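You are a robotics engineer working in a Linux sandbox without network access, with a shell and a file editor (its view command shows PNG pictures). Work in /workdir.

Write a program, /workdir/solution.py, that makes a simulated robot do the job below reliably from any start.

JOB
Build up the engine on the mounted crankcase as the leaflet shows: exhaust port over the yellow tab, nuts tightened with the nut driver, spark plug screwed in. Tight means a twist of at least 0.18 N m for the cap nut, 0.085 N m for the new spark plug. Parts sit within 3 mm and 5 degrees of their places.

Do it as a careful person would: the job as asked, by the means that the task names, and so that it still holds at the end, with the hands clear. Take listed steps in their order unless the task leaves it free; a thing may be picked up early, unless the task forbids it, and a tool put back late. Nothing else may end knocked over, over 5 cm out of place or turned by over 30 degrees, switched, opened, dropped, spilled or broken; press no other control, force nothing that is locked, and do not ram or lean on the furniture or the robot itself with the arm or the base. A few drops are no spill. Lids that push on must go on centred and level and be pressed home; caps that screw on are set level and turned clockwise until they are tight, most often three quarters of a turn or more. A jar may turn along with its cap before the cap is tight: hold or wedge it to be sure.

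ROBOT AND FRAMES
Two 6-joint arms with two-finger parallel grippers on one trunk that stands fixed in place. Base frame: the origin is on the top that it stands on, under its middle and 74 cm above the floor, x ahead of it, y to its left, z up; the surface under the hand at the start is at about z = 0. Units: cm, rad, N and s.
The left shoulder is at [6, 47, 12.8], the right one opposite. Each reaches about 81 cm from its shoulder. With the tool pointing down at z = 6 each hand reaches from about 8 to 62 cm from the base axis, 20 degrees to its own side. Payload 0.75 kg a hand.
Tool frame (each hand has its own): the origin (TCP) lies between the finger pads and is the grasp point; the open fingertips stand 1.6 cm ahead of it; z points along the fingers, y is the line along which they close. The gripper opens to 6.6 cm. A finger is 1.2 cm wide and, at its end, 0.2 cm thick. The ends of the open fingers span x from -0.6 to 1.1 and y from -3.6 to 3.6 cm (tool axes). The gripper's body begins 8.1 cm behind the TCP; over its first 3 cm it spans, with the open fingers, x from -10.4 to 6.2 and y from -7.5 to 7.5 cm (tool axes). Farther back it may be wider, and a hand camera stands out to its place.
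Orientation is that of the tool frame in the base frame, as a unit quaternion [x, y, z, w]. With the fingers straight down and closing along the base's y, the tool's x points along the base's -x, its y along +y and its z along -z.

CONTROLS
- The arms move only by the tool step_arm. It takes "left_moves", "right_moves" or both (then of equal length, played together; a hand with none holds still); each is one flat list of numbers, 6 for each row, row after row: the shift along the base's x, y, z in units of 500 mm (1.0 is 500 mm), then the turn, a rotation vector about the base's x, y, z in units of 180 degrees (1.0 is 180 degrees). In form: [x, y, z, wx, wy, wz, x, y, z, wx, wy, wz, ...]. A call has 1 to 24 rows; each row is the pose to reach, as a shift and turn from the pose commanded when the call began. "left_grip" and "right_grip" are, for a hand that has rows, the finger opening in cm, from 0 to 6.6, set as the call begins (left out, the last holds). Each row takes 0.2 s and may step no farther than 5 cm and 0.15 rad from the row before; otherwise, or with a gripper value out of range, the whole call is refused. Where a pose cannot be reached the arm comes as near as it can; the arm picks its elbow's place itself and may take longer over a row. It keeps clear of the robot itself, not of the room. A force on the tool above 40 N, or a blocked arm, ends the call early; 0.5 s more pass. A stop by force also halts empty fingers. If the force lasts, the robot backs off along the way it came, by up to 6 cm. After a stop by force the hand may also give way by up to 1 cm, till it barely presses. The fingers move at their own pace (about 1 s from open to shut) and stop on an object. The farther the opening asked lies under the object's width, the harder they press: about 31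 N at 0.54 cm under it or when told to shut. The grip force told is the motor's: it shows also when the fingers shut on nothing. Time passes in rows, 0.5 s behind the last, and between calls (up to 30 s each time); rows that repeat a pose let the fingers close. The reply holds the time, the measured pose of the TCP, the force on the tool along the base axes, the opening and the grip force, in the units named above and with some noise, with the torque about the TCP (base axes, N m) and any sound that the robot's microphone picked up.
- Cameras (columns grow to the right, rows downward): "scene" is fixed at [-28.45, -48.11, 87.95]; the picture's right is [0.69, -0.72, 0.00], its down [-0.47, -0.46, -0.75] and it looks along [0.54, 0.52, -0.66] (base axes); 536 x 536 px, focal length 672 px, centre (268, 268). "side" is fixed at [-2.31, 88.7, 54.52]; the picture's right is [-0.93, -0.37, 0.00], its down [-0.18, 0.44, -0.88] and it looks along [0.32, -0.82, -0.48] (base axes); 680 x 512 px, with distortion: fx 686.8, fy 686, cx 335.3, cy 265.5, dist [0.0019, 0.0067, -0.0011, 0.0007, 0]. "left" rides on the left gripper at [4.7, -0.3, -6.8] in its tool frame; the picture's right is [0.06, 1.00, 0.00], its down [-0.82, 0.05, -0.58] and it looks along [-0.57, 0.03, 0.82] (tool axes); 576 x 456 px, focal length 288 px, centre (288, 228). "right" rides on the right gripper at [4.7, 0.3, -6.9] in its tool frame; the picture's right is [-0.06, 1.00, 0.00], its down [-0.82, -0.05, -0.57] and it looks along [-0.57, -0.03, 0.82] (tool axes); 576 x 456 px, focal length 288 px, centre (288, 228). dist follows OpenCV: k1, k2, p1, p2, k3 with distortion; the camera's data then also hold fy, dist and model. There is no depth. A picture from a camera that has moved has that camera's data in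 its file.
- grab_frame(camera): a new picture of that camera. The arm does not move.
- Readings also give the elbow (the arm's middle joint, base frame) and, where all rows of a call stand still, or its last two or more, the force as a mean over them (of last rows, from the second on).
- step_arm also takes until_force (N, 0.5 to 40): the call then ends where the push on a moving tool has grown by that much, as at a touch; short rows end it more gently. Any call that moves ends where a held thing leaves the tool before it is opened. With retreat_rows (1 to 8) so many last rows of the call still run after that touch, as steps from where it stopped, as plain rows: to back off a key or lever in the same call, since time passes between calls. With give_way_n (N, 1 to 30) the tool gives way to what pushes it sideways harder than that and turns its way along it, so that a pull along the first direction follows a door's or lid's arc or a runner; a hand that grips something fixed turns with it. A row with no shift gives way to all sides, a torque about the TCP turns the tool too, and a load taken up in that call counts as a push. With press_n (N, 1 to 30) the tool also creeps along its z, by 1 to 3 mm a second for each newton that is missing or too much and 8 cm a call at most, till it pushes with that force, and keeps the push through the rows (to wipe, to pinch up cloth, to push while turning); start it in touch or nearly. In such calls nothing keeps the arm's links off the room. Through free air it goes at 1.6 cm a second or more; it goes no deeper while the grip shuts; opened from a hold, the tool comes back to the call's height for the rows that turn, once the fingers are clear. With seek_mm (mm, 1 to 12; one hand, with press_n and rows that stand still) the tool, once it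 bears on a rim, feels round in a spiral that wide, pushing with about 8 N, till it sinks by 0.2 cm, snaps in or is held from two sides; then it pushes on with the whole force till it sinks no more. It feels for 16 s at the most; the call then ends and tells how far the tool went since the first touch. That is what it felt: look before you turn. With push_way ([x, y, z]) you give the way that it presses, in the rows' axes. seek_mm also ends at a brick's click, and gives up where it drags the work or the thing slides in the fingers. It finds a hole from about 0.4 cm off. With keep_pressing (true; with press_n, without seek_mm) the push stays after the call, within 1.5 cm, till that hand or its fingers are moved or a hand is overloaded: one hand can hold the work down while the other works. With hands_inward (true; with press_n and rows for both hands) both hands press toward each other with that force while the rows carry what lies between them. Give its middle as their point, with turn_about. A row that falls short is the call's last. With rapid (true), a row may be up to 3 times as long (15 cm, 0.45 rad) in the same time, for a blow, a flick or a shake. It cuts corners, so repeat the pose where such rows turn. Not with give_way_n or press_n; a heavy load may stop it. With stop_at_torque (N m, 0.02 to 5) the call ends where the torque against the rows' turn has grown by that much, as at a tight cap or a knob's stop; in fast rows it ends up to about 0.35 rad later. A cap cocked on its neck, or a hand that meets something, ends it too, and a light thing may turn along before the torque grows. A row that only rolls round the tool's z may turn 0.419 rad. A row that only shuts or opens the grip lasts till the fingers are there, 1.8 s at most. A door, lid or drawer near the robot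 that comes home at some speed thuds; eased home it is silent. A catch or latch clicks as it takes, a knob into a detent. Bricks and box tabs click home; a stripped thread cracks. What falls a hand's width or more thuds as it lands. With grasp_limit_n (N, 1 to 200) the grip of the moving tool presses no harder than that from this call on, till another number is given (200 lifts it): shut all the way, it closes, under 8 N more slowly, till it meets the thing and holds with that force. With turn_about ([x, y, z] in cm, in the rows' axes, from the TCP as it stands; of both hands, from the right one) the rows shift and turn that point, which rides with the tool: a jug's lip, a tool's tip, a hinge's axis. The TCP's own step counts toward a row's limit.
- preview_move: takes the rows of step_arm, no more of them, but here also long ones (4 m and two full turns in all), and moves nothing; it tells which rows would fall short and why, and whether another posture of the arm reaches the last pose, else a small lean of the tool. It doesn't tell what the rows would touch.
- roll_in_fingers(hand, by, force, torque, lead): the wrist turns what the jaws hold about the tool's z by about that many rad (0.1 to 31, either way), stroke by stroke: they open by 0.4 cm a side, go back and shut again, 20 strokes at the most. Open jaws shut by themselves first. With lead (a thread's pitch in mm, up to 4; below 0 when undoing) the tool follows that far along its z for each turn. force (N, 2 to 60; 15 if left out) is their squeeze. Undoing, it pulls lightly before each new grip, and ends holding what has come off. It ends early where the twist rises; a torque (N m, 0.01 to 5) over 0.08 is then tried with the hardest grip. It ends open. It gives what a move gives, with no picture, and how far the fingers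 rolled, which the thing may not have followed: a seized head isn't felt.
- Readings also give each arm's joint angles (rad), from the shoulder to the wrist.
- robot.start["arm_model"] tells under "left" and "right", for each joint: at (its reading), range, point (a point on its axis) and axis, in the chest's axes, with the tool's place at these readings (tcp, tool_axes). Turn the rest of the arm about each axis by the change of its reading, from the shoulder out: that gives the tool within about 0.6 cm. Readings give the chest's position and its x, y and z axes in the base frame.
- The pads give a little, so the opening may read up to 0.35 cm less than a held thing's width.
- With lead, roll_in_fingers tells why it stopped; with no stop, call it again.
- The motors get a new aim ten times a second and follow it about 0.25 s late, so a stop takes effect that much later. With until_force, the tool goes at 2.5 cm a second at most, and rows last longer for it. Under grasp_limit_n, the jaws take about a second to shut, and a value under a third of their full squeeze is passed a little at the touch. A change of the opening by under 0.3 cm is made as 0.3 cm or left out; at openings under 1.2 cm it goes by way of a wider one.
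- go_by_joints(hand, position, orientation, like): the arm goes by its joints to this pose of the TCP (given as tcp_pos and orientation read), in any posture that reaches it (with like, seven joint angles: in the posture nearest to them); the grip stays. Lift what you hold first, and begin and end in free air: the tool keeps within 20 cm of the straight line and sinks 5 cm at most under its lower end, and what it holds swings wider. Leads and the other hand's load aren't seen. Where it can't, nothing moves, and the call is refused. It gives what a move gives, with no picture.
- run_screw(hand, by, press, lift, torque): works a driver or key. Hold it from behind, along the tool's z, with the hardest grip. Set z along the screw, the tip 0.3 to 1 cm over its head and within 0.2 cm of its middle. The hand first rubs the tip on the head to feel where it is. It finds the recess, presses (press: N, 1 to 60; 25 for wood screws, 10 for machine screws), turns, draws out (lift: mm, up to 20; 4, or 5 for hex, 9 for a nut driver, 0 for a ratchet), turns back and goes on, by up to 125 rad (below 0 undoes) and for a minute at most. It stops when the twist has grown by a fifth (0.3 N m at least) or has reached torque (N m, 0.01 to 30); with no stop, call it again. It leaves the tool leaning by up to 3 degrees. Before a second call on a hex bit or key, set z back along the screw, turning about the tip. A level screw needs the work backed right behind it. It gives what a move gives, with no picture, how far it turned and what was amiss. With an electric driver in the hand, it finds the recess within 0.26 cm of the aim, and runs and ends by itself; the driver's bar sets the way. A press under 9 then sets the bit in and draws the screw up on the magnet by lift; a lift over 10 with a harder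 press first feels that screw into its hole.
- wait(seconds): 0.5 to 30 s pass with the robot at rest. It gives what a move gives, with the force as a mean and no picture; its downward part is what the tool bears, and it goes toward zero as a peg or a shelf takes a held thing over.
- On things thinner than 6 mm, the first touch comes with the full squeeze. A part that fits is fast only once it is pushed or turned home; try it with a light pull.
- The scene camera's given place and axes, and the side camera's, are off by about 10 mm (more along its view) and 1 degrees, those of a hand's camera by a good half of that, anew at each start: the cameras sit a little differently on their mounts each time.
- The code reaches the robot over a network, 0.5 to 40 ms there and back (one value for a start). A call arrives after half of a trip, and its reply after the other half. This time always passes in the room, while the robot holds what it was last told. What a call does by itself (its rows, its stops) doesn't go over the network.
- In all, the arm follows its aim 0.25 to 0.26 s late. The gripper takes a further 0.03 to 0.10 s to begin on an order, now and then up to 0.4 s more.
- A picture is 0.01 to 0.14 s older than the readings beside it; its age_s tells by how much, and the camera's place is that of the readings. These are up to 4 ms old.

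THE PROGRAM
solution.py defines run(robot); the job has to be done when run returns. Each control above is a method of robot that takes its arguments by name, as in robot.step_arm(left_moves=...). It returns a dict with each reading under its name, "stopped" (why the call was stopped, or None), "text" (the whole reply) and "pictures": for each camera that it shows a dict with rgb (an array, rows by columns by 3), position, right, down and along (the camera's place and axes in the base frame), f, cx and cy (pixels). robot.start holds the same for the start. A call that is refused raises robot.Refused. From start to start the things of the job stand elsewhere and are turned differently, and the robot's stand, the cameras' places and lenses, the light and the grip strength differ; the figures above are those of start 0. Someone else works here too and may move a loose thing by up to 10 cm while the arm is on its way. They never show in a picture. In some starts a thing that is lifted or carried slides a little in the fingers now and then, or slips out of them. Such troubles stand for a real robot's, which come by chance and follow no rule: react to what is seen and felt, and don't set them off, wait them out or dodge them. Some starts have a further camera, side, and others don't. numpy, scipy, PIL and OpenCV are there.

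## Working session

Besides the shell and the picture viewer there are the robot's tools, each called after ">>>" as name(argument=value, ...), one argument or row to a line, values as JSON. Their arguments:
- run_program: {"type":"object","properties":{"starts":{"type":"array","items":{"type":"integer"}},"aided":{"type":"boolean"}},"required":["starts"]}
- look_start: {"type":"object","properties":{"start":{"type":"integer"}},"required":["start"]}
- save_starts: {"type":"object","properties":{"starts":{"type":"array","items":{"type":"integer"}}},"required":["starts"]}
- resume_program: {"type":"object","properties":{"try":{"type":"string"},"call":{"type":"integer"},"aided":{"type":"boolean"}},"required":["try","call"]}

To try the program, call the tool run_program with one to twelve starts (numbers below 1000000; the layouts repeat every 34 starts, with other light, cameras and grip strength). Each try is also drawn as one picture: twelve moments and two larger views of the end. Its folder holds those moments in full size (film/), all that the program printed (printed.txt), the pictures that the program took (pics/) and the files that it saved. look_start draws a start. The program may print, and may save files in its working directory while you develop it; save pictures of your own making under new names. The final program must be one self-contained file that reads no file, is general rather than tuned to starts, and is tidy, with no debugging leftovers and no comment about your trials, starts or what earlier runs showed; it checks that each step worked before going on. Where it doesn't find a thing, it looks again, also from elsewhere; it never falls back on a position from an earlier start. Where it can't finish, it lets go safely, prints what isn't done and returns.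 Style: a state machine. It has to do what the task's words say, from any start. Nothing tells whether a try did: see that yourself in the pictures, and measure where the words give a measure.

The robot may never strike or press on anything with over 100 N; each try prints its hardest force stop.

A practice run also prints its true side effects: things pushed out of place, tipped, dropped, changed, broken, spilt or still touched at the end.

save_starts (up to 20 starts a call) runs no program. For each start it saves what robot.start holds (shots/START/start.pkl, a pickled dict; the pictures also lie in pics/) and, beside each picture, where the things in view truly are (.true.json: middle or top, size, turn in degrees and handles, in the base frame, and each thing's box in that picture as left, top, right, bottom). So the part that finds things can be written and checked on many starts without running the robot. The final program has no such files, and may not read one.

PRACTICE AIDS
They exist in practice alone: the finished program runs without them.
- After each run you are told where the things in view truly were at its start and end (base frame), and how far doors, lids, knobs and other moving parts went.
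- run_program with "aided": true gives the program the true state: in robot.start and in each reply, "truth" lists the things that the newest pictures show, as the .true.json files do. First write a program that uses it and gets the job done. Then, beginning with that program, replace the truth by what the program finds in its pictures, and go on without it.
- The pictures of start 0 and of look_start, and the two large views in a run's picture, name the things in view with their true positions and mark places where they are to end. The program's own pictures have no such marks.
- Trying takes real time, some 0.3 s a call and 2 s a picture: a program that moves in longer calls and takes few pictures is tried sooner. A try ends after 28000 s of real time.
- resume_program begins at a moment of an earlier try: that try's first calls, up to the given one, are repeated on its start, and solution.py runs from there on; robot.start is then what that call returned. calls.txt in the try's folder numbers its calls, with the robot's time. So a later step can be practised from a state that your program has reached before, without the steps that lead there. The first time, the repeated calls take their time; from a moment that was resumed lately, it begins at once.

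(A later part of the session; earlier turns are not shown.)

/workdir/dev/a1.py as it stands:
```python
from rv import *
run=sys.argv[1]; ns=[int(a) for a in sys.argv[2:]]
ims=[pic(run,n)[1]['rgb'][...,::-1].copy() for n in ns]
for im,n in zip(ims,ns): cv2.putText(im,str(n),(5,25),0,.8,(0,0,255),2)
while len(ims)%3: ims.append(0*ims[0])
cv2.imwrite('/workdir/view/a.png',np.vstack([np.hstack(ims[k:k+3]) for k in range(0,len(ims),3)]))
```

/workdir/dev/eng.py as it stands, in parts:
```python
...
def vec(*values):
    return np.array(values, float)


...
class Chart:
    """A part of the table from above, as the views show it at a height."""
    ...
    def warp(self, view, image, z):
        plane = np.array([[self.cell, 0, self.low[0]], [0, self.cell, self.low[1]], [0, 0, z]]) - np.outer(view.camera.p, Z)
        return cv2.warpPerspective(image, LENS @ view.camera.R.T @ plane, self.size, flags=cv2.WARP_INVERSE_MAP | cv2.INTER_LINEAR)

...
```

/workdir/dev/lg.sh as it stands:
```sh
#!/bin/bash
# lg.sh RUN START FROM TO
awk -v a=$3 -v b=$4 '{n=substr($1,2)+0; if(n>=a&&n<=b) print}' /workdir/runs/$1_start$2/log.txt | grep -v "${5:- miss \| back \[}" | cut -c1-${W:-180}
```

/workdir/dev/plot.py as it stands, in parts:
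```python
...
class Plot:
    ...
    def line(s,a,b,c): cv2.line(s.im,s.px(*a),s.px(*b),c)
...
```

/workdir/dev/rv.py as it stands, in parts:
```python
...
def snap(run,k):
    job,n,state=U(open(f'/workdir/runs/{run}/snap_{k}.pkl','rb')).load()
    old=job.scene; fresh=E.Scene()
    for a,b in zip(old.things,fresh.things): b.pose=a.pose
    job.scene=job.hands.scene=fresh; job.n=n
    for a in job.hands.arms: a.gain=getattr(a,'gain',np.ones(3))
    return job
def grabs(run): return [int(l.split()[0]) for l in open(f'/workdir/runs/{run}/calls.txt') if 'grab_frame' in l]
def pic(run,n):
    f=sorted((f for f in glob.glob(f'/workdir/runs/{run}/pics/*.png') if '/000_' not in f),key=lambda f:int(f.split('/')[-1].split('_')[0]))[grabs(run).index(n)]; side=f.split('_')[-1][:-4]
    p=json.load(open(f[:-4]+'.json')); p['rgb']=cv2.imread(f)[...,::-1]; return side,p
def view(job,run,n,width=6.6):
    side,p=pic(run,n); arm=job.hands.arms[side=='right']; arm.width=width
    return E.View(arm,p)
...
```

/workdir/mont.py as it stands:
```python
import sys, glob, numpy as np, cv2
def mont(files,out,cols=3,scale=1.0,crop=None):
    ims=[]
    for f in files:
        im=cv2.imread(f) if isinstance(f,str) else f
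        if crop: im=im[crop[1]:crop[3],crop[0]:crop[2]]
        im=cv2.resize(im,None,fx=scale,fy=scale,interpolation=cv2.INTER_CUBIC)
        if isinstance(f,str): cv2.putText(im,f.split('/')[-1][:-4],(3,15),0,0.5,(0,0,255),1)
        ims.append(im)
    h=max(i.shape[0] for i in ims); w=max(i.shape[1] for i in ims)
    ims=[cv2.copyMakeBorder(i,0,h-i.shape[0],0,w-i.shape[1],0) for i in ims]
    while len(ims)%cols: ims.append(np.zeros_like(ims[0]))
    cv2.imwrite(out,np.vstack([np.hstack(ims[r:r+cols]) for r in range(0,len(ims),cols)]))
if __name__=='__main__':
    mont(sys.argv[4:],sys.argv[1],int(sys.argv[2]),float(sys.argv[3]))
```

```bash
cd /workdir && for s in 212 230; do n=$(grep -m1 TROUBLE runs/027_start$s/log.txt | sed 's/\[\([0-9]*\).*/\1/'); echo "--- $s"; W=210 dev/lg.sh 027 $s $((n-14)) $((n+22)) | grep -v "   look\|anchor"; done
```

```text
--- 212
[296 495s] confirm cap nut 3 0.855 183.047 tint 0.0 [ 0.03 -0.02  0.19] [ 0.2  -0.22 -2.55]
[296 495s] == decide start cap nut 3
[296 495s] off seat [ 0.03 -0.02  0.19] [ 0.16 -0.13 -2.58]
[296 495s] == advance start cap nut 3
[296 495s] SNAP 7 call 296 real 964
[296 495s] == find start cap nut 4
[304 512s] located cap nut 4 0.61 0.677
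[304 512s] ends [(192, 0.0, np.float64(1.0)), (73, -0.1, np.float64(-1.0))]
[304 512s] confirm cap nut 4 0.696 281.379 tint 0.0 [ 0. -0.  0.] [-0.05  0.04  0.06]
[304 512s] == decide start cap nut 4
[304 512s] off seat [ -3.33 -33.27 -17.33] [-0.21  0.2   3.32]
[304 512s] == take start cap nut 4
[304 512s] plan right 4.163 1.5 0.805 tilts 14.886 14.971 True
[308 526s] confirm cap nut 4 0.684 144.309 tint 0.0 [-0.   -0.02  0.  ] [-0.26  0.32 -0.45]
[310 528s]   > step_arm {} | stopped in row 3 (right hand): the force on the tool passed its limit at 40 N (the readings are from after the stop); the commanded pose is now the measured one | stops so far: 1, t
[310 528s] TROUBLE the right hand met something on its way down
[310 528s] == recover start cap nut 4
[314 533s] == find start cap nut 4
[320 542s] located cap nut 4 0.64 0.707
[320 542s] ends [(201, 0.0, np.float64(1.0)), (81, 0.08, np.float64(-1.0))]
[320 542s] confirm cap nut 4 0.705 284.685 tint 0.0 [ 0. -0.  0.] [0.01 0.02 0.02]
[320 542s] == decide start cap nut 4
[320 542s] off seat [ -3.31 -33.25 -17.29] [0.06 0.15 2.5 ]
[320 542s] == take start cap nut 4
[320 542s] plan right 4.263 1.5 0.805 tilts 14.939 14.947 True
[323 552s] confirm cap nut 4 0.876 166.348 tint 0.0 [-0.05 -0.04  0.01] [-0.63  0.58 -2.17]
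[326 556s] gripped 1.4 1.5 [0.01 0.04 0.  ] [-1.1  0.1 10.6]
[328 557s] in hand [-0.07  0.01 -0.01] [ 0.02 -2.91 -0.  ] 0.895 107.455 1.4
[328 557s] == put start cap nut 4
[328 557s] carry 0.897
[332 566s] in hand [0.01 0.   0.01] [ 0.02 -1.41 -0.09] 0.805 81.318 1.23
[332 566s] head [0.04 0.   0.03] -0.345 0.774 136.947
[332 566s] stud [0. 0. 0.] 0.0 0.0
--- 230
[115 224s] probe [ 0.02 -0.04  3.63] asked 3.4 [-0.1 -1.4  5.2]
[116 225s] probe [0.03 0.02 2.31] asked 2.1 [ 0.6 -2.8  3.7]
[117 227s] probe [ 0.02 -0.04  1.02] asked 0.844 [ 1.5 -2.9  4.6]
[117 227s] released [ 0.02 -0.04  1.02]
[120 232s] confirm base gasket 0.684 161.52 tint 1.0 [-0.03  0.03  0.46] [ 0.01 -0.43  0.17]
[120 232s] == decide fit the base gasket
[120 232s] off seat [-0.03  0.03  0.46] [ 0.01 -0.43  0.17]
[120 232s] == take fit the base gasket
[120 232s] plan right 2.409 5.9 0.729 tilts 15.09 15.073 True
[123 243s] confirm base gasket 0.668 157.537 tint 0.894 [ 0.06 -0.03 -0.02] [-0.01 -0.3   0.13]
[128 252s] gripped 6.0 5.9 [0.03 0.04 0.4 ] [ 0.7 -0.6  9.3]
[129 256s]   > step_arm {} | stopped in row 13 (right hand): the held thing left the tool; the commanded pose is now the measured one | stopped in row 13 (right hand): the held thing left the tool; the commande
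[129 256s] TROUBLE the right hand was stopped on its way up
[129 256s] == recover fit the base gasket
[133 260s] == find fit the base gasket
[140 274s] leaning 0.586 [31.46 -7.66  9.88] 0.27
[140 274s] confirm base gasket 0.591 278.797 tint 0.719 [ 0.  0. -0.] [ 0.01 -0.03 -0.03]
[140 274s] == decide fit the base gasket
[140 274s] off seat [-0.05  0.01  0.11] [0.14 0.36 0.1 ]
[140 274s] == advance fit the base gasket
[140 274s] SNAP 1 call 140 real 557
[140 274s] == find fit the barrel
[144 284s] confirm barrel 0.972 227.454 tint 0.036 [0.14 0.12 0.06] [ 0.02 -0.09  0.03]
[144 284s] port 78.075 []
[146 288s] port 78.075 [0.48]
[146 288s] == decide fit the barrel
[146 288s] off seat [20.98 31.62 -9.82] [-0.3 -0.  77.9]
[146 288s] == take fit the barrel
[146 288s] plan left 0.887 6.0 0.0 tilts 30.144 29.929 True
[150 298s] confirm barrel 0.971 227.125 tint 0.02 [-0.02 -0.03 -0.03] [-0.18 -0.18  0.01]
```

```bash
cd /workdir && grep -n "confirm barrel 0.1" -B8 -A22 runs/027_start237/log.txt | grep -v "miss\|look\|anchor" | cut -c1-170; echo; grep -n "confirm nut driver 0.1" -B8 -A25 runs/027_start221/log.txt | grep -v "miss\|look\|anchor" | cut -c1-170; grep -n "in hand.* 0.2[0-9]* [0-9.]* [0-9.]*$" -B5 -A12 runs/027_start220/log.txt | grep -v "miss\|look\|anchor" | cut -c1-170
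```

```text
79-[102 220s] confirm base gasket 0.71 167.525 tint 0.816 [-0.05 -0.06  0.22] [ 0.94 -0.37 -0.56]
80-[102 220s] == decide fit the base gasket
81-[102 220s] off seat [-0.05 -0.06  0.22] [ 0.94 -0.37 -0.56]
82-[102 220s] == advance fit the base gasket
83-[102 220s] SNAP 1 call 102 real 603
84-[102 220s] == find fit the barrel
86:[107 228s] confirm barrel 0.169 38.932 tint 0.0 [-0.19 -0.58  0.  ] [-0.01 -0.02  0.63]
87-[107 228s] == search fit the barrel
91-[114 241s] located barrel 1.181 0.994
94-[118 249s] leaning 0.976 [33.67 13.3   2.64] 0.636
95-[118 249s] confirm barrel 0.976 456.841 tint 0.314 [-0.02  0.03 -0.06] [-0.17 -0.12  0.02]
96-[118 249s] port 173.282 []
98-[122 259s] port 173.282 [0.42]
99-[122 259s] == decide fit the barrel
100-[122 259s] off seat [ 6.71 16.44 -9.98] [ -0.61   0.12 173.81]
101-[122 259s] == take fit the barrel
102-[122 259s] plan left 0.353 6.0 0.0 tilts 14.843 14.897 True
104-[126 269s] confirm barrel 1.0 233.983 tint 0.243 [-0.05  0.1  -0.06] [0.4  0.43 0.06]

416-[336 542s] confirm cap nut 4 0.834 158.375 tint 0.0 [-0.02 -0.1  -0.38] [-2.21  0.54 -0.87]
417-[336 542s] == decide start cap nut 4
418-[336 542s] off seat [-0.02 -0.1  -0.38] [-2.35  0.67 -1.1 ]
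419-[336 542s] == advance start cap nut 4
420-[336 542s] SNAP 8 call 336 real 981
421-[336 542s] == find tighten cap nut 1
423:[338 546s] confirm nut driver 0.131 48.085 tint 0.243 [-0.9  -0.13  0.  ] [ 0.11 -0.05  5.68]
424-[338 546s] == search tighten cap nut 1
428-[348 562s] located peg board 1.166 0.927
429-[348 562s] located driver stand 1.069 0.833
430-[348 562s] located nut driver 1.216 0.844
433-[353 572s] leaning 0.601 [ 27.08 -52.14   8.53] 0.383
434-[353 572s] confirm nut driver 0.602 494.398 tint 1.0 [ 0.  0. -0.] [ 0.02 -0.01  0.  ]
435-[353 572s] == decide tighten cap nut 1
436-[353 572s] off seat [ -2.74 -42.06 -15.63] [ 0.33 -0.23 26.99]
437-[353 572s] == take tighten cap nut 1
438-[353 572s] plan right 0.295 2.58 0.0 tilts 14.609 15.0 True
440-[357 584s] confirm nut driver 0.908 264.135 tint 0.907 [-0.08  0.02 -0.07] [-0.32  0.19 -0.15]
443-[360 590s] gripped 2.54 2.58 [0.03 0.05 0.02] [-0.3  1.6  5.2]
445-[362 592s] in hand [-0.06 -0.03  0.03] [ 0.24 -0.07  0.05] 0.768 165.93 2.54
446-[362 592s] == put tighten cap nut 1
447-[362 592s] carry 0.197
719-[670 1286s] gripped 2.06 2.2 [0.08 0.02 0.15] [-2.9 -2.8  5.2]
721:[672 1288s] in hand [0. 0. 0.] [0. 0. 0.] 0.269 47.086 1.78
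722-[672 1288s] == put screw in the spark plug
723-[672 1288s] carry 1.488
724-[673 1290s]   > step_arm {} | stopped in row 1 (right hand): the held thing left the tool; the commanded pose is now the measured one | stopped in row 1 (right hand):
725-[673 1290s] TROUBLE the right arm was stopped on its way
726-[673 1290s] == recover screw in the spark plug
729-[677 1294s] == find screw in the spark plug
732-[682 1301s] located spark plug 0.865 0.514
733-[682 1301s] == decide screw in the spark plug
```

```bash
cd /workdir && W=190 dev/lg.sh 027 220 660 730 | grep -v "   look\|anchor\|stroke\| miss" | head -60; cd dev; grep grab ../runs/027_start220/calls.txt | awk '$1>660 && $1<705 {printf "%s ",$1}'; python3 a1.py 027_start212 308 323 328; cp ../view/a.png ../view/b.png
```

```text
[663 1275s] located spark plug 0.872 0.521
[663 1275s] == decide screw in the spark plug
[663 1275s] off seat [ 14.07 -14.   -16.42] [ 78.33 -44.3    1.56]
[663 1275s] == take screw in the spark plug
[663 1275s] plan right 2.484 2.2 0.9 tilts 14.991 75.0 True
[666 1281s] confirm spark plug 0.71 202.328 tint 0.569 [-0.12 -0.21  0.04] [-0.54  0.49 -0.22]
[670 1286s] gripped 2.06 2.2 [0.08 0.02 0.15] [-2.9 -2.8  5.2]
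[672 1288s] in hand [0. 0. 0.] [0. 0. 0.] 0.269 47.086 1.78
[672 1288s] == put screw in the spark plug
[672 1288s] carry 1.488
[673 1290s]   > step_arm {} | stopped in row 1 (right hand): the held thing left the tool; the commanded pose is now the measured one | stopped in row 1 (right hand): the held thing left the
[673 1290s] TROUBLE the right arm was stopped on its way
[673 1290s] == recover screw in the spark plug
[677 1294s] == find screw in the spark plug
[682 1301s] located spark plug 0.865 0.514
[682 1301s] == decide screw in the spark plug
[682 1301s] off seat [ 14.   -14.13 -16.37] [ 79.34 -42.48   3.62]
[682 1301s] == take screw in the spark plug
[682 1301s] plan right 3.984 2.2 0.9 tilts 14.972 75.0 True
[685 1308s] confirm spark plug 0.735 209.362 tint 0.617 [-0.09 -0.2   0.02] [-0.79  0.57 -0.09]
[689 1314s] gripped 2.06 2.2 [0.11 0.07 0.09] [ 2.  -0.1  9.2]
[691 1315s] in hand [ 0.09  0.01 -0.04] [-0.01  0.75 -0.02] 0.7 145.654 2.06
[691 1315s] == put screw in the spark plug
[691 1315s] carry 1.458
[692 1318s]   > step_arm {} | stopped in row 5 (right hand): the held thing left the tool; the commanded pose is now the measured one | stopped in row 5 (right hand): the held thing left the
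[692 1318s] TROUBLE the right arm was stopped on its way
[692 1318s] == recover screw in the spark plug
[695 1321s] == find screw in the spark plug
[700 1328s] located spark plug 0.132 0.11
[700 1328s] == search screw in the spark plug
[707 1343s] located peg board 0.745 0.535
[707 1343s] lead 0.464 [ 31.68 -13.69   0.  ]
[707 1343s] lead 0.259 [ 26.16 -33.85   1.6 ]
[712 1354s] located spark plug 1.073 0.723
[712 1354s] == decide screw in the spark plug
[712 1354s] off seat [ 11.47 -10.82 -16.39] [ -0.48 -90.03   0.27]
[712 1354s] == take screw in the spark plug
[712 1354s] plan right 3.258 2.2 0.9 tilts 15.035 75.0 True
[716 1363s] confirm spark plug 0.716 204.814 tint 0.019 [-0.02 -0.   -0.03] [ 0.06 -0.52  0.08]
[721 1369s] gripped 2.06 2.2 [0.01 0.12 0.03] [0.2 1.3 6.9]
[723 1370s] in hand [ 0.09 -0.02 -0.06] [0.21 2.11 0.38] 0.802 162.031 2.06
[723 1370s] == put screw in the spark plug
[723 1370s] carry 1.407
[728 1381s] in hand [0.01 0.   0.04] [ 0.01 -0.09  0.1 ] 0.649 131.779 2.03
[728 1381s] head [-0.02  0.1  -0.03] 0.812 0.757 74.219
663 666 672 679 682 685 691 697 700 702 704 
```

```bash
cd /workdir/dev && python3 a1.py 027_start220 666 672 691
```

```text
(no output)
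```

View /workdir/view/a.png

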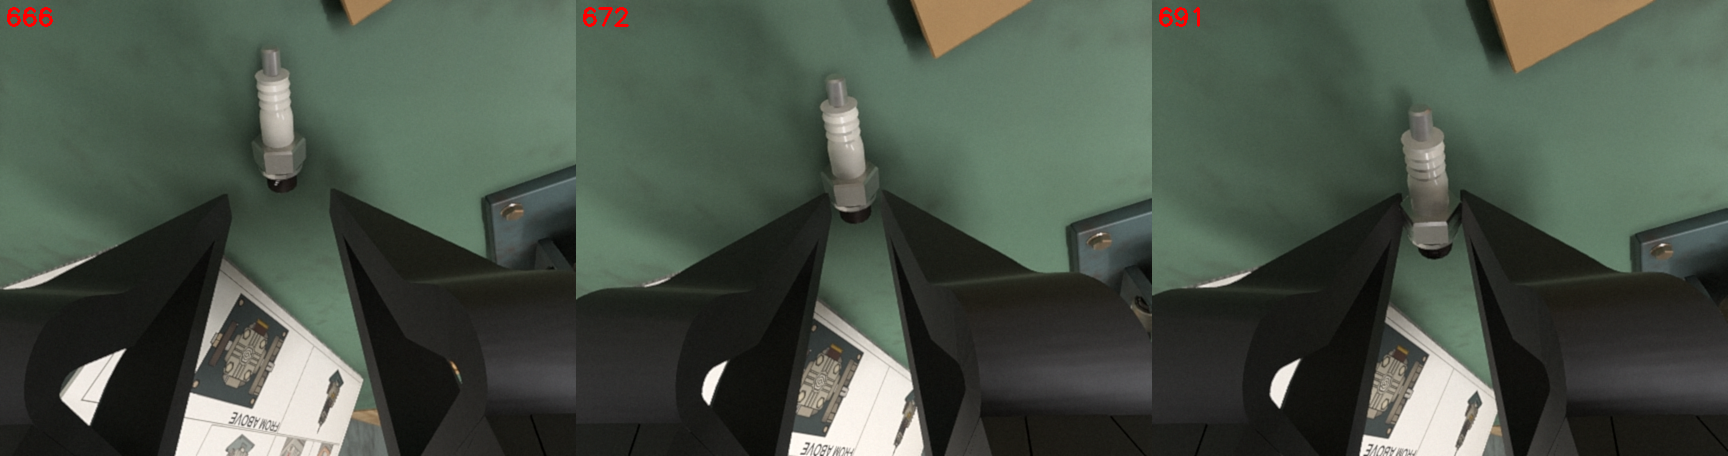

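View /workdir/view/b.png

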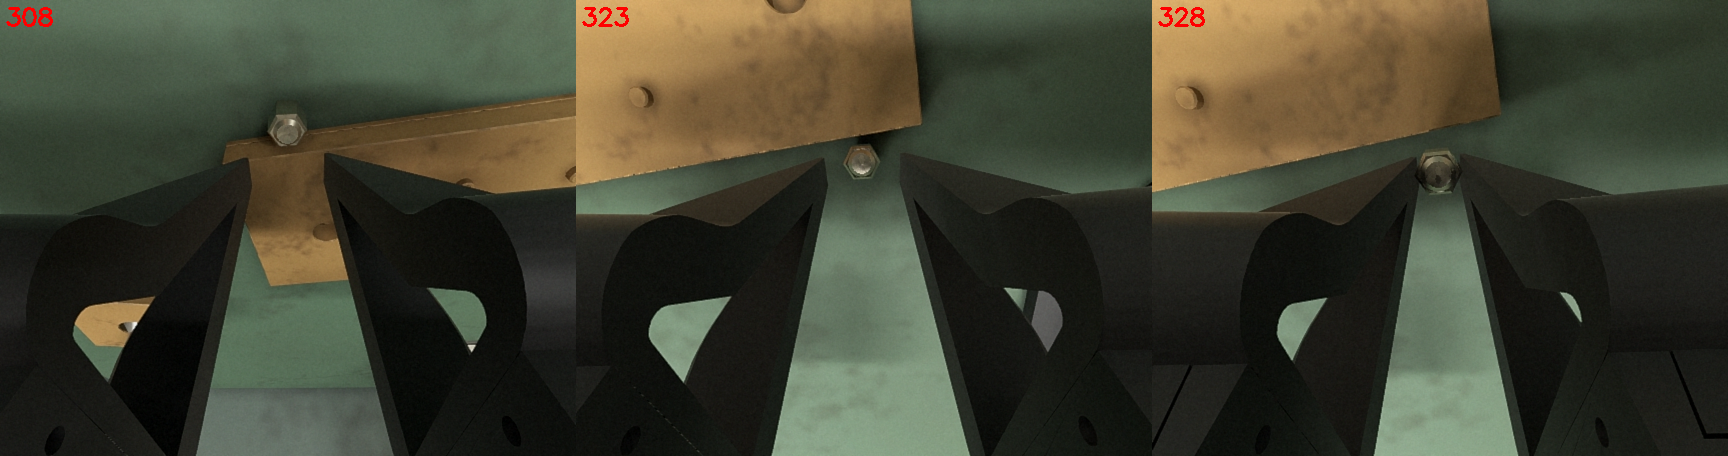

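```bash
cd /workdir && ls runs | sed 's/_start.*//' | uniq -c | tr '\n' ' '; echo; head -50 dev/y4.py; echo ...; head -60 dev/y5.py; for r in runs/02[0-2]_*; do echo $r $(grep -c "DROP\|drop" $r/log.txt) $(grep -c TROUBLE $r/log.txt) "$(tail -1 $r/printed.txt | cut -c1-80)"; done
```

```text
      1 003       1 004       4 005       1 006       1 007       1 008       2 009       3 010       4 011       1 012       1 013       1 014       1 015      12 016      12 017      12 018       1 019      12 020       1 021      12 022      12 023      12 024      12 025       1 026      12 027 
"""experiment: a gasket off the bare table"""
from y1 import *
def run(robot):
    E,job,rob,state=start(robot,'/workdir/runs/020_start24/snap_2.pkl'); rob.n=157; H=job.hands; sc=job.scene; g=sc.gaskets[1]; H.tried=[]
    for a in H.arms: a.take_readings(robot.start); a.anchor()
    g.pose=E.upright(E.vec(43.2,18.1,0))
    try:
        H.search(g); job.take(); 
        for touch,squeeze,pitch,depth in((.25,14,0,.03),(.1,14,0,.03),(.25,14,15,-.1),(.45,14,0,.03),(.25,25,0,.03),(.25,14,-15,-.1),(0,14,0,.03)):
            if H.still_holds():
                spot=E.vec(30,20,0); P=H.planner(g); place=P.stop_at(E.seats_round(spot,8)); H.put(place)
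            elif H.around: H.let_go()
            if not H.inspect(g,True): H.search(g)
            E.TOUCH=touch; g.grip=g.grip._replace(squeeze=squeeze); arm=H.arms[0]; P=H.planner(g)
            G=[E.Grasp(E.hand_at(.075*E.Z,k*np.pi/2,pitch*E.DEG)@E.Pose(depth*E.Z),5.9,0) for k in range(4)]
            gr=min(G,key=lambda x:P.taking(arm,x,g.pose,2)); rob.trace('XTRY',touch,squeeze,pitch,P.taking(arm,gr,g.pose,2))
            try:
                H.take(g,arm,gr); arm.lift(arm.tool.raised(4),2); H.check_hold(); rob.trace('XOK')
            except E.Trouble as t:
                rob.trace('XFAIL',t); arm.anchor(); H.hold=None
    except Exception: rob.trace(traceback.format_exc())
...
"""recovery test: each kind of thing is let fall once on its first carry"""
from y1 import *
def run(robot):
    E,job,rob,state=start(robot); H=job.hands; rng=np.random.default_rng(start_number()+5)
    S=job.steps; job.steps=S[:6]+[S[8]]+S[12:]
    E.TRIES=6; dropped=set(); st={'arm':False}
    carry=E.Hands.carry; play=E.Arm.play
    def c(s,place):
        st['arm']=s.hold.thing.name not in dropped
        try: return carry(s,place)
        finally: st['arm']=False
    def p(s,aims,grip=None,**o):
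        if st['arm'] and H.hold and H.hold.arm is s and len(aims)>2:
            st['arm']=False; dropped.add(H.hold.thing.name)
            k=int(rng.integers(1,min(7,len(aims)))); play(s,aims[:k],grip,**o)
            w=H.hold.where; rob.trace('XDROP',H.hold.thing.name,'row',k,'of',len(aims),w.p,w.tilt/E.DEG)
            play(s,[s.aim]*3,min(6.6,s.width+0.8)); play(s,[s.aim],0)
            return 'the held thing left the tool'
        return play(s,aims,grip,**o)
    E.Hands.carry=c; E.Arm.play=p
    def give_up(s):
        rob.trace('XGIVEUP',s.steps and s.step.words)
        if not s.steps: return s.finish
        s.left_out.append(s.steps.pop(0)); s.failures=0; s.tight=False; H.tried=[]
        return s.find if s.steps else s.finish
    E.Job.give_up=give_up
    tr=E.trace
    def trace(*a):
        tr(*a)
        if a[0]=='==' and time.time()-rob.t0>60*85: raise TimeUp()
    E.trace=trace
    try: job.run(getattr(job,state))
    except TimeUp: rob.trace('TIME UP')
    except Exception: rob.trace(traceback.format_exc()); raise
runs/020_start15 0 0 The engine is built.
runs/020_start16 0 0 The engine is built.
runs/020_start17 0 1 The engine is built.
runs/020_start19 0 1 The engine is built.
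runs/020_start20 0 0 The engine is built.
runs/020_start21 0 2 The engine is built.
runs/020_start24 0 4 Not done: fit the head gasket; fit the head; start cap nut 1; start cap nut 2; s
runs/020_start27 0 1 The engine is built.
runs/020_start28 0 3 The engine is built.
runs/020_start29 0 7 The engine is built.
runs/020_start30 0 0 The engine is built.
runs/020_start33 0 0 The engine is built.
runs/021_start24 0 0 
runs/022_start1 8 26 Not done: fit the barrel; fit the head gasket; fit the head; screw in the spark 
runs/022_start12 8 17 Not done: start cap nut 1; tighten cap nut 1.
runs/022_start14 8 14 The engine is built.
runs/022_start18 8 13 Not done: start cap nut 2.
runs/022_start2 8 8 The engine is built.
runs/022_start23 8 16 Not done: fit the head; screw in the spark plug.
runs/022_start26 8 9 Not done: fit the head gasket.
runs/022_start29 8 14 Not done: tighten cap nut 1; put the driver back.
runs/022_start3 8 15 Not done: fit the barrel; screw in the spark plug.
runs/022_start31 8 13 The engine is built.
runs/022_start5 8 19 Not done: tighten cap nut 1; put the driver back.
runs/022_start8 8 9 The engine is built.
```

```bash
cd /workdir && for s in 1 2 3 5 8 12 14 18 23 26 29 31; do echo "== $s"; grep -A40 "XDROP \(barrel\|head row\)" runs/022_start$s/log.txt | grep "XDROP\|truth" | awk '/XDROP/{print; c=0; next} c<1{print; c++}' | grep -A1 "XDROP \(barrel\|head row\)" | cut -c1-130; done
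```

```text
== 1
[158 311s] XDROP barrel row 4 of 13 [20.09  5.58  8.52] 15.211
[168 329s]    truth [22.4, 2.3, 3.0] [0.0, 6.0] yaw 14.0 tilt 90 mine [20.23  5.85  2.7 ]
[532 984s] XDROP head row 3 of 16 [41.43 38.81  6.82] 0.828
[539 995s]    truth [41.6, 39.4, 1.6] [0.0, 3.2] yaw 17.0 tilt 6 mine [41.4  38.74  1.31]
== 2
[161 304s] XDROP barrel row 4 of 6 [41.65 -5.55 14.47] 0.511
[169 316s]    truth [40.7, -5.5, 2.7] [0.0, 5.4] yaw -91.0 tilt 0 mine [41.78 -5.57  2.7 ]
[263 449s] XDROP head row 6 of 8 [37.34  8.91 20.88] 0.579
[270 460s]    truth [37.1, 9.0, 1.3] [0.0, 2.6] yaw -16.0 tilt 0 mine [37.4   8.9   1.31]
== 3
[158 299s] XDROP barrel row 1 of 4 [35.51 10.15  3.89] 0.965
[167 311s]    truth [34.2, 17.2, 3.9] [0.0, 7.7] yaw 8.0 tilt 83 mine [35.58 10.23  2.7 ]
[293 522s] XDROP head row 6 of 8 [16.04 16.03 21.47] 0.84
[300 532s]    truth [15.6, 16.2, 1.3] [0.0, 2.6] yaw 13.0 tilt 0 mine [15.92 16.26  1.21]
== 5
[147 296s] XDROP barrel row 5 of 6 [ 4.14 11.91 15.99] 0.729
[155 308s]    truth [7.2, 9.5, 2.7] [0.0, 5.4] yaw 14.0 tilt 0 mine [ 4.31 11.88  2.7 ]
[305 549s] XDROP head row 2 of 10 [10.74  3.46  9.05] 0.188
[313 560s]    truth [10.8, 3.5, 1.3] [0.0, 2.6] yaw -52.0 tilt 0 mine [10.58  3.41  1.31]
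== 8
[149 298s] XDROP barrel row 6 of 8 [-3.63 21.09 21.32] 0.853
[156 307s]    truth [-3.4, 32.4, 2.7] [0.0, 5.4] yaw -55.0 tilt 0 mine [-3.29 21.38  2.64]
[324 563s] XDROP head row 5 of 6 [13.09 28.06 16.75] 0.515
[331 571s]    truth [13.7, 28.2, 1.3] [0.0, 2.6] yaw -91.0 tilt 0 mine [13.29 27.91  1.25]
== 12
[151 312s] XDROP barrel row 6 of 8 [ 37.43 -15.3   21.22] 0.773
[158 320s]    truth [37.9, -15.4, 2.7] [0.0, 5.4] yaw 167.0 tilt 0 mine [ 37.34 -15.33   2.7 ]
[260 466s] XDROP head row 1 of 8 [37.16  5.88  5.03] 0.361
[268 478s]    truth [37.4, 5.7, 1.3] [0.0, 2.6] yaw -96.0 tilt 0 mine [36.76  6.53  1.27]
== 14
[154 305s] XDROP barrel row 3 of 8 [47.35  3.55 10.22] 0.805
[161 316s]    truth [45.9, 3.0, 2.7] [0.0, 5.4] yaw -8.0 tilt 0 mine [47.56  3.54  2.7 ]
[336 595s] XDROP head row 5 of 6 [18.8  16.58 16.1 ] 0.996
[343 604s]    truth [19.6, 15.6, 1.3] [0.0, 2.6] yaw 83.0 tilt 0 mine [18.79 16.56  1.31]
== 18
[153 296s] XDROP barrel row 4 of 6 [11.   -0.86 15.2 ] 1.083
[160 306s]    truth [11.0, -1.1, 2.7] [0.0, 5.4] yaw -2.0 tilt 0 mine [10.7  -0.8   2.67]
[247 427s] XDROP head row 4 of 8 [33.22 27.   15.89] 0.901
[254 438s]    truth [33.2, 27.0, 1.3] [0.0, 2.6] yaw 3.0 tilt 0 mine [33.24 26.94  1.31]
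== 23
[141 272s] XDROP barrel row 5 of 6 [23.9  20.39 16.5 ] 1.393
[148 280s]    truth [23.2, 22.4, 2.7] [0.0, 5.4] yaw 78.0 tilt 0 mine [23.88 20.25  2.69]
[266 444s] XDROP head row 6 of 8 [18.77 28.98 20.69] 0.317
[273 452s]    truth [18.6, 29.0, 1.3] [0.0, 2.6] yaw 33.0 tilt 0 mine [18.78 28.9   1.31]
== 26
[142 272s] XDROP barrel row 6 of 41 [52.07 18.21  4.59] 23.837
[150 284s]    truth [51.8, 16.0, 2.7] [0.0, 5.4] yaw 18.0 tilt 0 mine [52.16 18.    2.7 ]
[373 706s] XDROP head row 1 of 34 [14.72 11.06  2.47] 2.57
[383 724s]    truth [15.4, 11.4, 1.3] [0.0, 2.6] yaw -138.0 tilt 0 mine [14.18 11.13  1.21]
== 29
[136 270s] XDROP barrel row 1 of 8 [42.45 16.26  5.06] 0.197
[143 281s]    truth [42.3, 15.8, 2.7] [0.0, 5.4] yaw -76.0 tilt 0 mine [41.8  17.07  2.63]
[238 414s] XDROP head row 5 of 6 [16.21 27.9  16.65] 0.52
[245 424s]    truth [16.9, 27.7, 1.3] [0.0, 2.6] yaw -76.0 tilt 0 mine [16.05 27.69  1.24]
== 31
[157 303s] XDROP barrel row 2 of 8 [-0.26 16.75  8.36] 0.694
[164 312s]    truth [-0.8, 16.6, 2.7] [0.0, 5.4] yaw -144.0 tilt 0 mine [-0.25 18.11  2.7 ]
[269 457s] XDROP head row 3 of 8 [24.84 17.85 12.19] 1.01
[276 468s]    truth [25.4, 17.5, 1.3] [0.0, 2.6] yaw 159.0 tilt 0 mine [24.94 17.81  1.31]
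```

```bash
cd /workdir/dev && for s in 1 3; do grep grab ../runs/022_start$s/calls.txt | awk '$1>158 && $1<200 {printf "%s ",$1}'; echo; done; python3 - <<'EOF'
from rv import *
ims=[]
for run in('022_start1','022_start3'):
    g=[n for n in grabs(run) if n>158][:3]
    ims+=[pic(run,n)[1]['rgb'][...,::-1].copy() for n in g]
cv2.imwrite('/workdir/view/a.png',np.vstack([np.hstack(ims[k:k+3]) for k in range(0,len(ims),3)]))
EOF
```

```text
168 171 175 177 179 181 183 185 187 189 193 195 197 199 
167 169 172 174 176 178 180 182 184 186 190 192 194 196 198 
```

View /workdir/view/a.png

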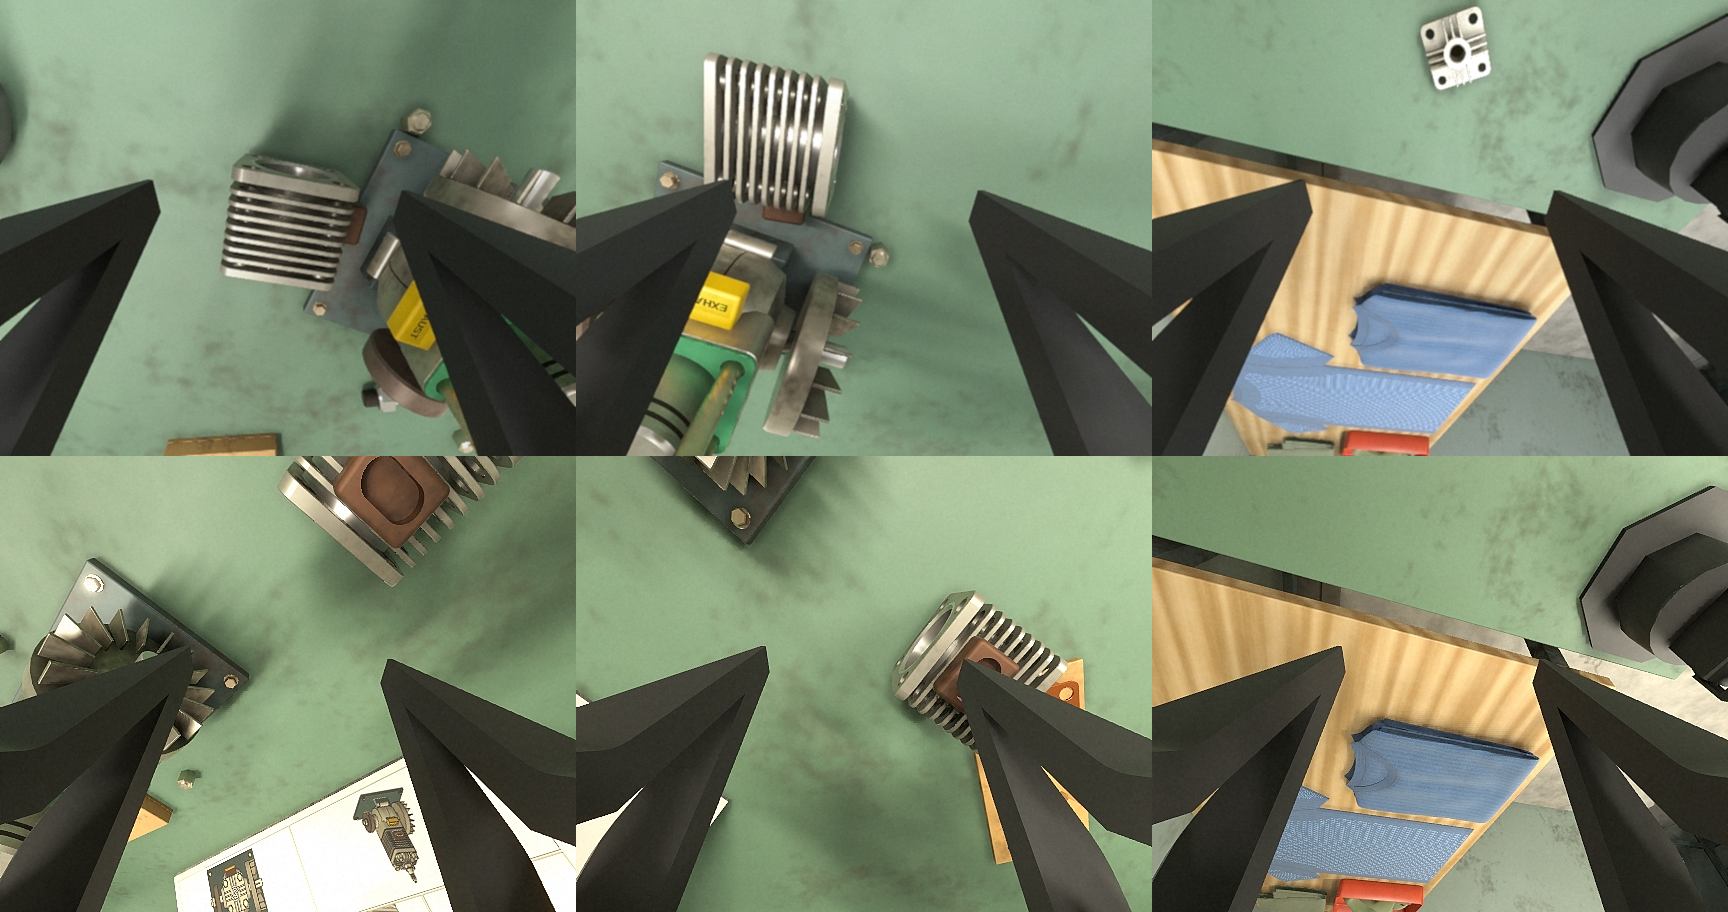

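```bash
cd /workdir/dev && cat > a12.py <<'EOF'
from rv import *
run='022_start1'; job=snap(run,1); sc=job.scene
vs=[view(job,run,n) for n in (168,171)]
print(sc.crankcase.pose.p,sc.crankcase.pose.yaw)
ims=[]
for v in vs:
    c=Chart([v],vec(17.4,-2.7),vec(27.4,7.3),.0125); im=c.warp(v,v.rgb,6.0)[::-1,:,::-1].copy(); ims.append(im)
    for k in range(11): cv2.line(im,(80*k,0),(80*k,10),(0,0,255)); cv2.line(im,(0,80*k),(10,80*k),(0,0,255))
cv2.imwrite('/workdir/view/a.png',np.hstack(ims))
EOF
python3 a12.py
```

```text
Traceback (most recent call last):
  File "/workdir/dev/a12.py", line 2, in <module>
    run='022_start1'; job=snap(run,1); sc=job.scene
                          ~~~~^^^^^^^
  File "/workdir/dev/rv.py", line 15, in snap
    job,n,state=U(open(f'/workdir/runs/{run}/snap_{k}.pkl','rb')).load()
                  ~~~~^^^^^^^^^^^^^^^^^^^^^^^^^^^^^^^^^^^^^^^^^^
FileNotFoundError: [Errno 2] No such file or directory: '/workdir/runs/022_start1/snap_1.pkl'
```

View /workdir/view/a.png

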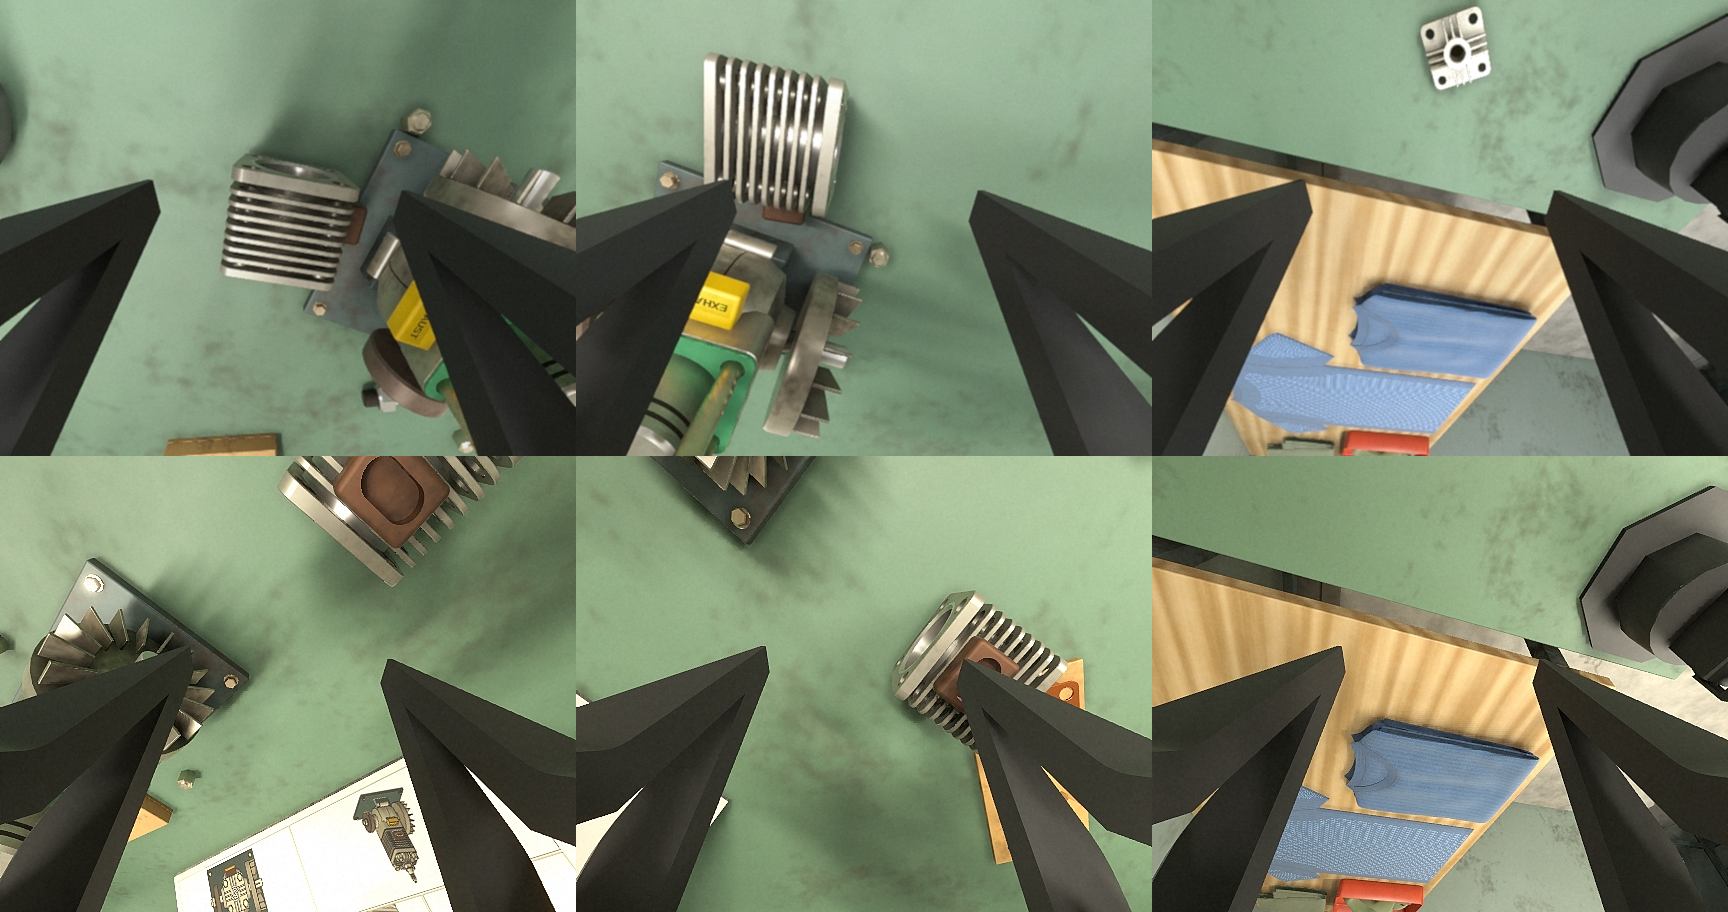

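```bash
cd /workdir && ls && wc -l src/* && ls dev | head -80
```

```text
__pycache__
build.py
dev
mont.py
pics
runs
shots
solution.py
src
start0
view
   117 src/a_geometry.py
   252 src/b_arm.py
   130 src/c_view.py
   158 src/d_calibrate.py
   123 src/e_outline.py
   156 src/f_things.py
    77 src/g_find.py
   122 src/h_plan.py
   192 src/i_scene.py
   161 src/j_plan.py
   248 src/k_cell.py
   338 src/l_hands.py
   199 src/m_job.py
  2273 total
__pycache__
a1.py
a10.py
a11.py
a12.py
a2.py
a3.py
a4.py
a5.py
a6.py
a7.py
a8.py
a9.py
ba.py
ba2.py
crank.pkl
data.py
drv.pkl
drv2.pkl
e1.py
e2.py
e3.py
e4.py
ed.py
eng.py
f_things_old.txt
fake.py
fitarm.py
found_010_start0.pkl
found_011_start1.pkl
found_011_start10.pkl
found_011_start13.pkl
found_011_start22.pkl
found_016_start11.pkl
found_016_start14.pkl
found_016_start2.pkl
found_016_start23.pkl
found_016_start25.pkl
found_016_start26.pkl
found_016_start27.pkl
found_016_start30.pkl
found_016_start31.pkl
found_016_start32.pkl
found_016_start4.pkl
found_016_start8.pkl
fr2.py
fr3.py
harness.py
k_job_old.txt
kin.py
lg.sh
m1.py
m2.py
nuts.pkl
nuts0.pkl
nuts1.pkl
o1.txt
o2.txt
off.py
pba.py
plot.py
plug.pkl
rect.py
rv.py
scene_010_start0.pkl
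scene_011_start1.pkl
scene_011_start10.pkl
scene_011_start13.pkl
scene_011_start22.pkl
scene_016_start11.pkl
scene_016_start14.pkl
scene_016_start2.pkl
scene_016_start23.pkl
scene_016_start25.pkl
scene_016_start26.pkl
scene_016_start27.pkl
scene_016_start30.pkl
scene_016_start31.pkl
scene_016_start32.pkl
scene_016_start4.pkl
```

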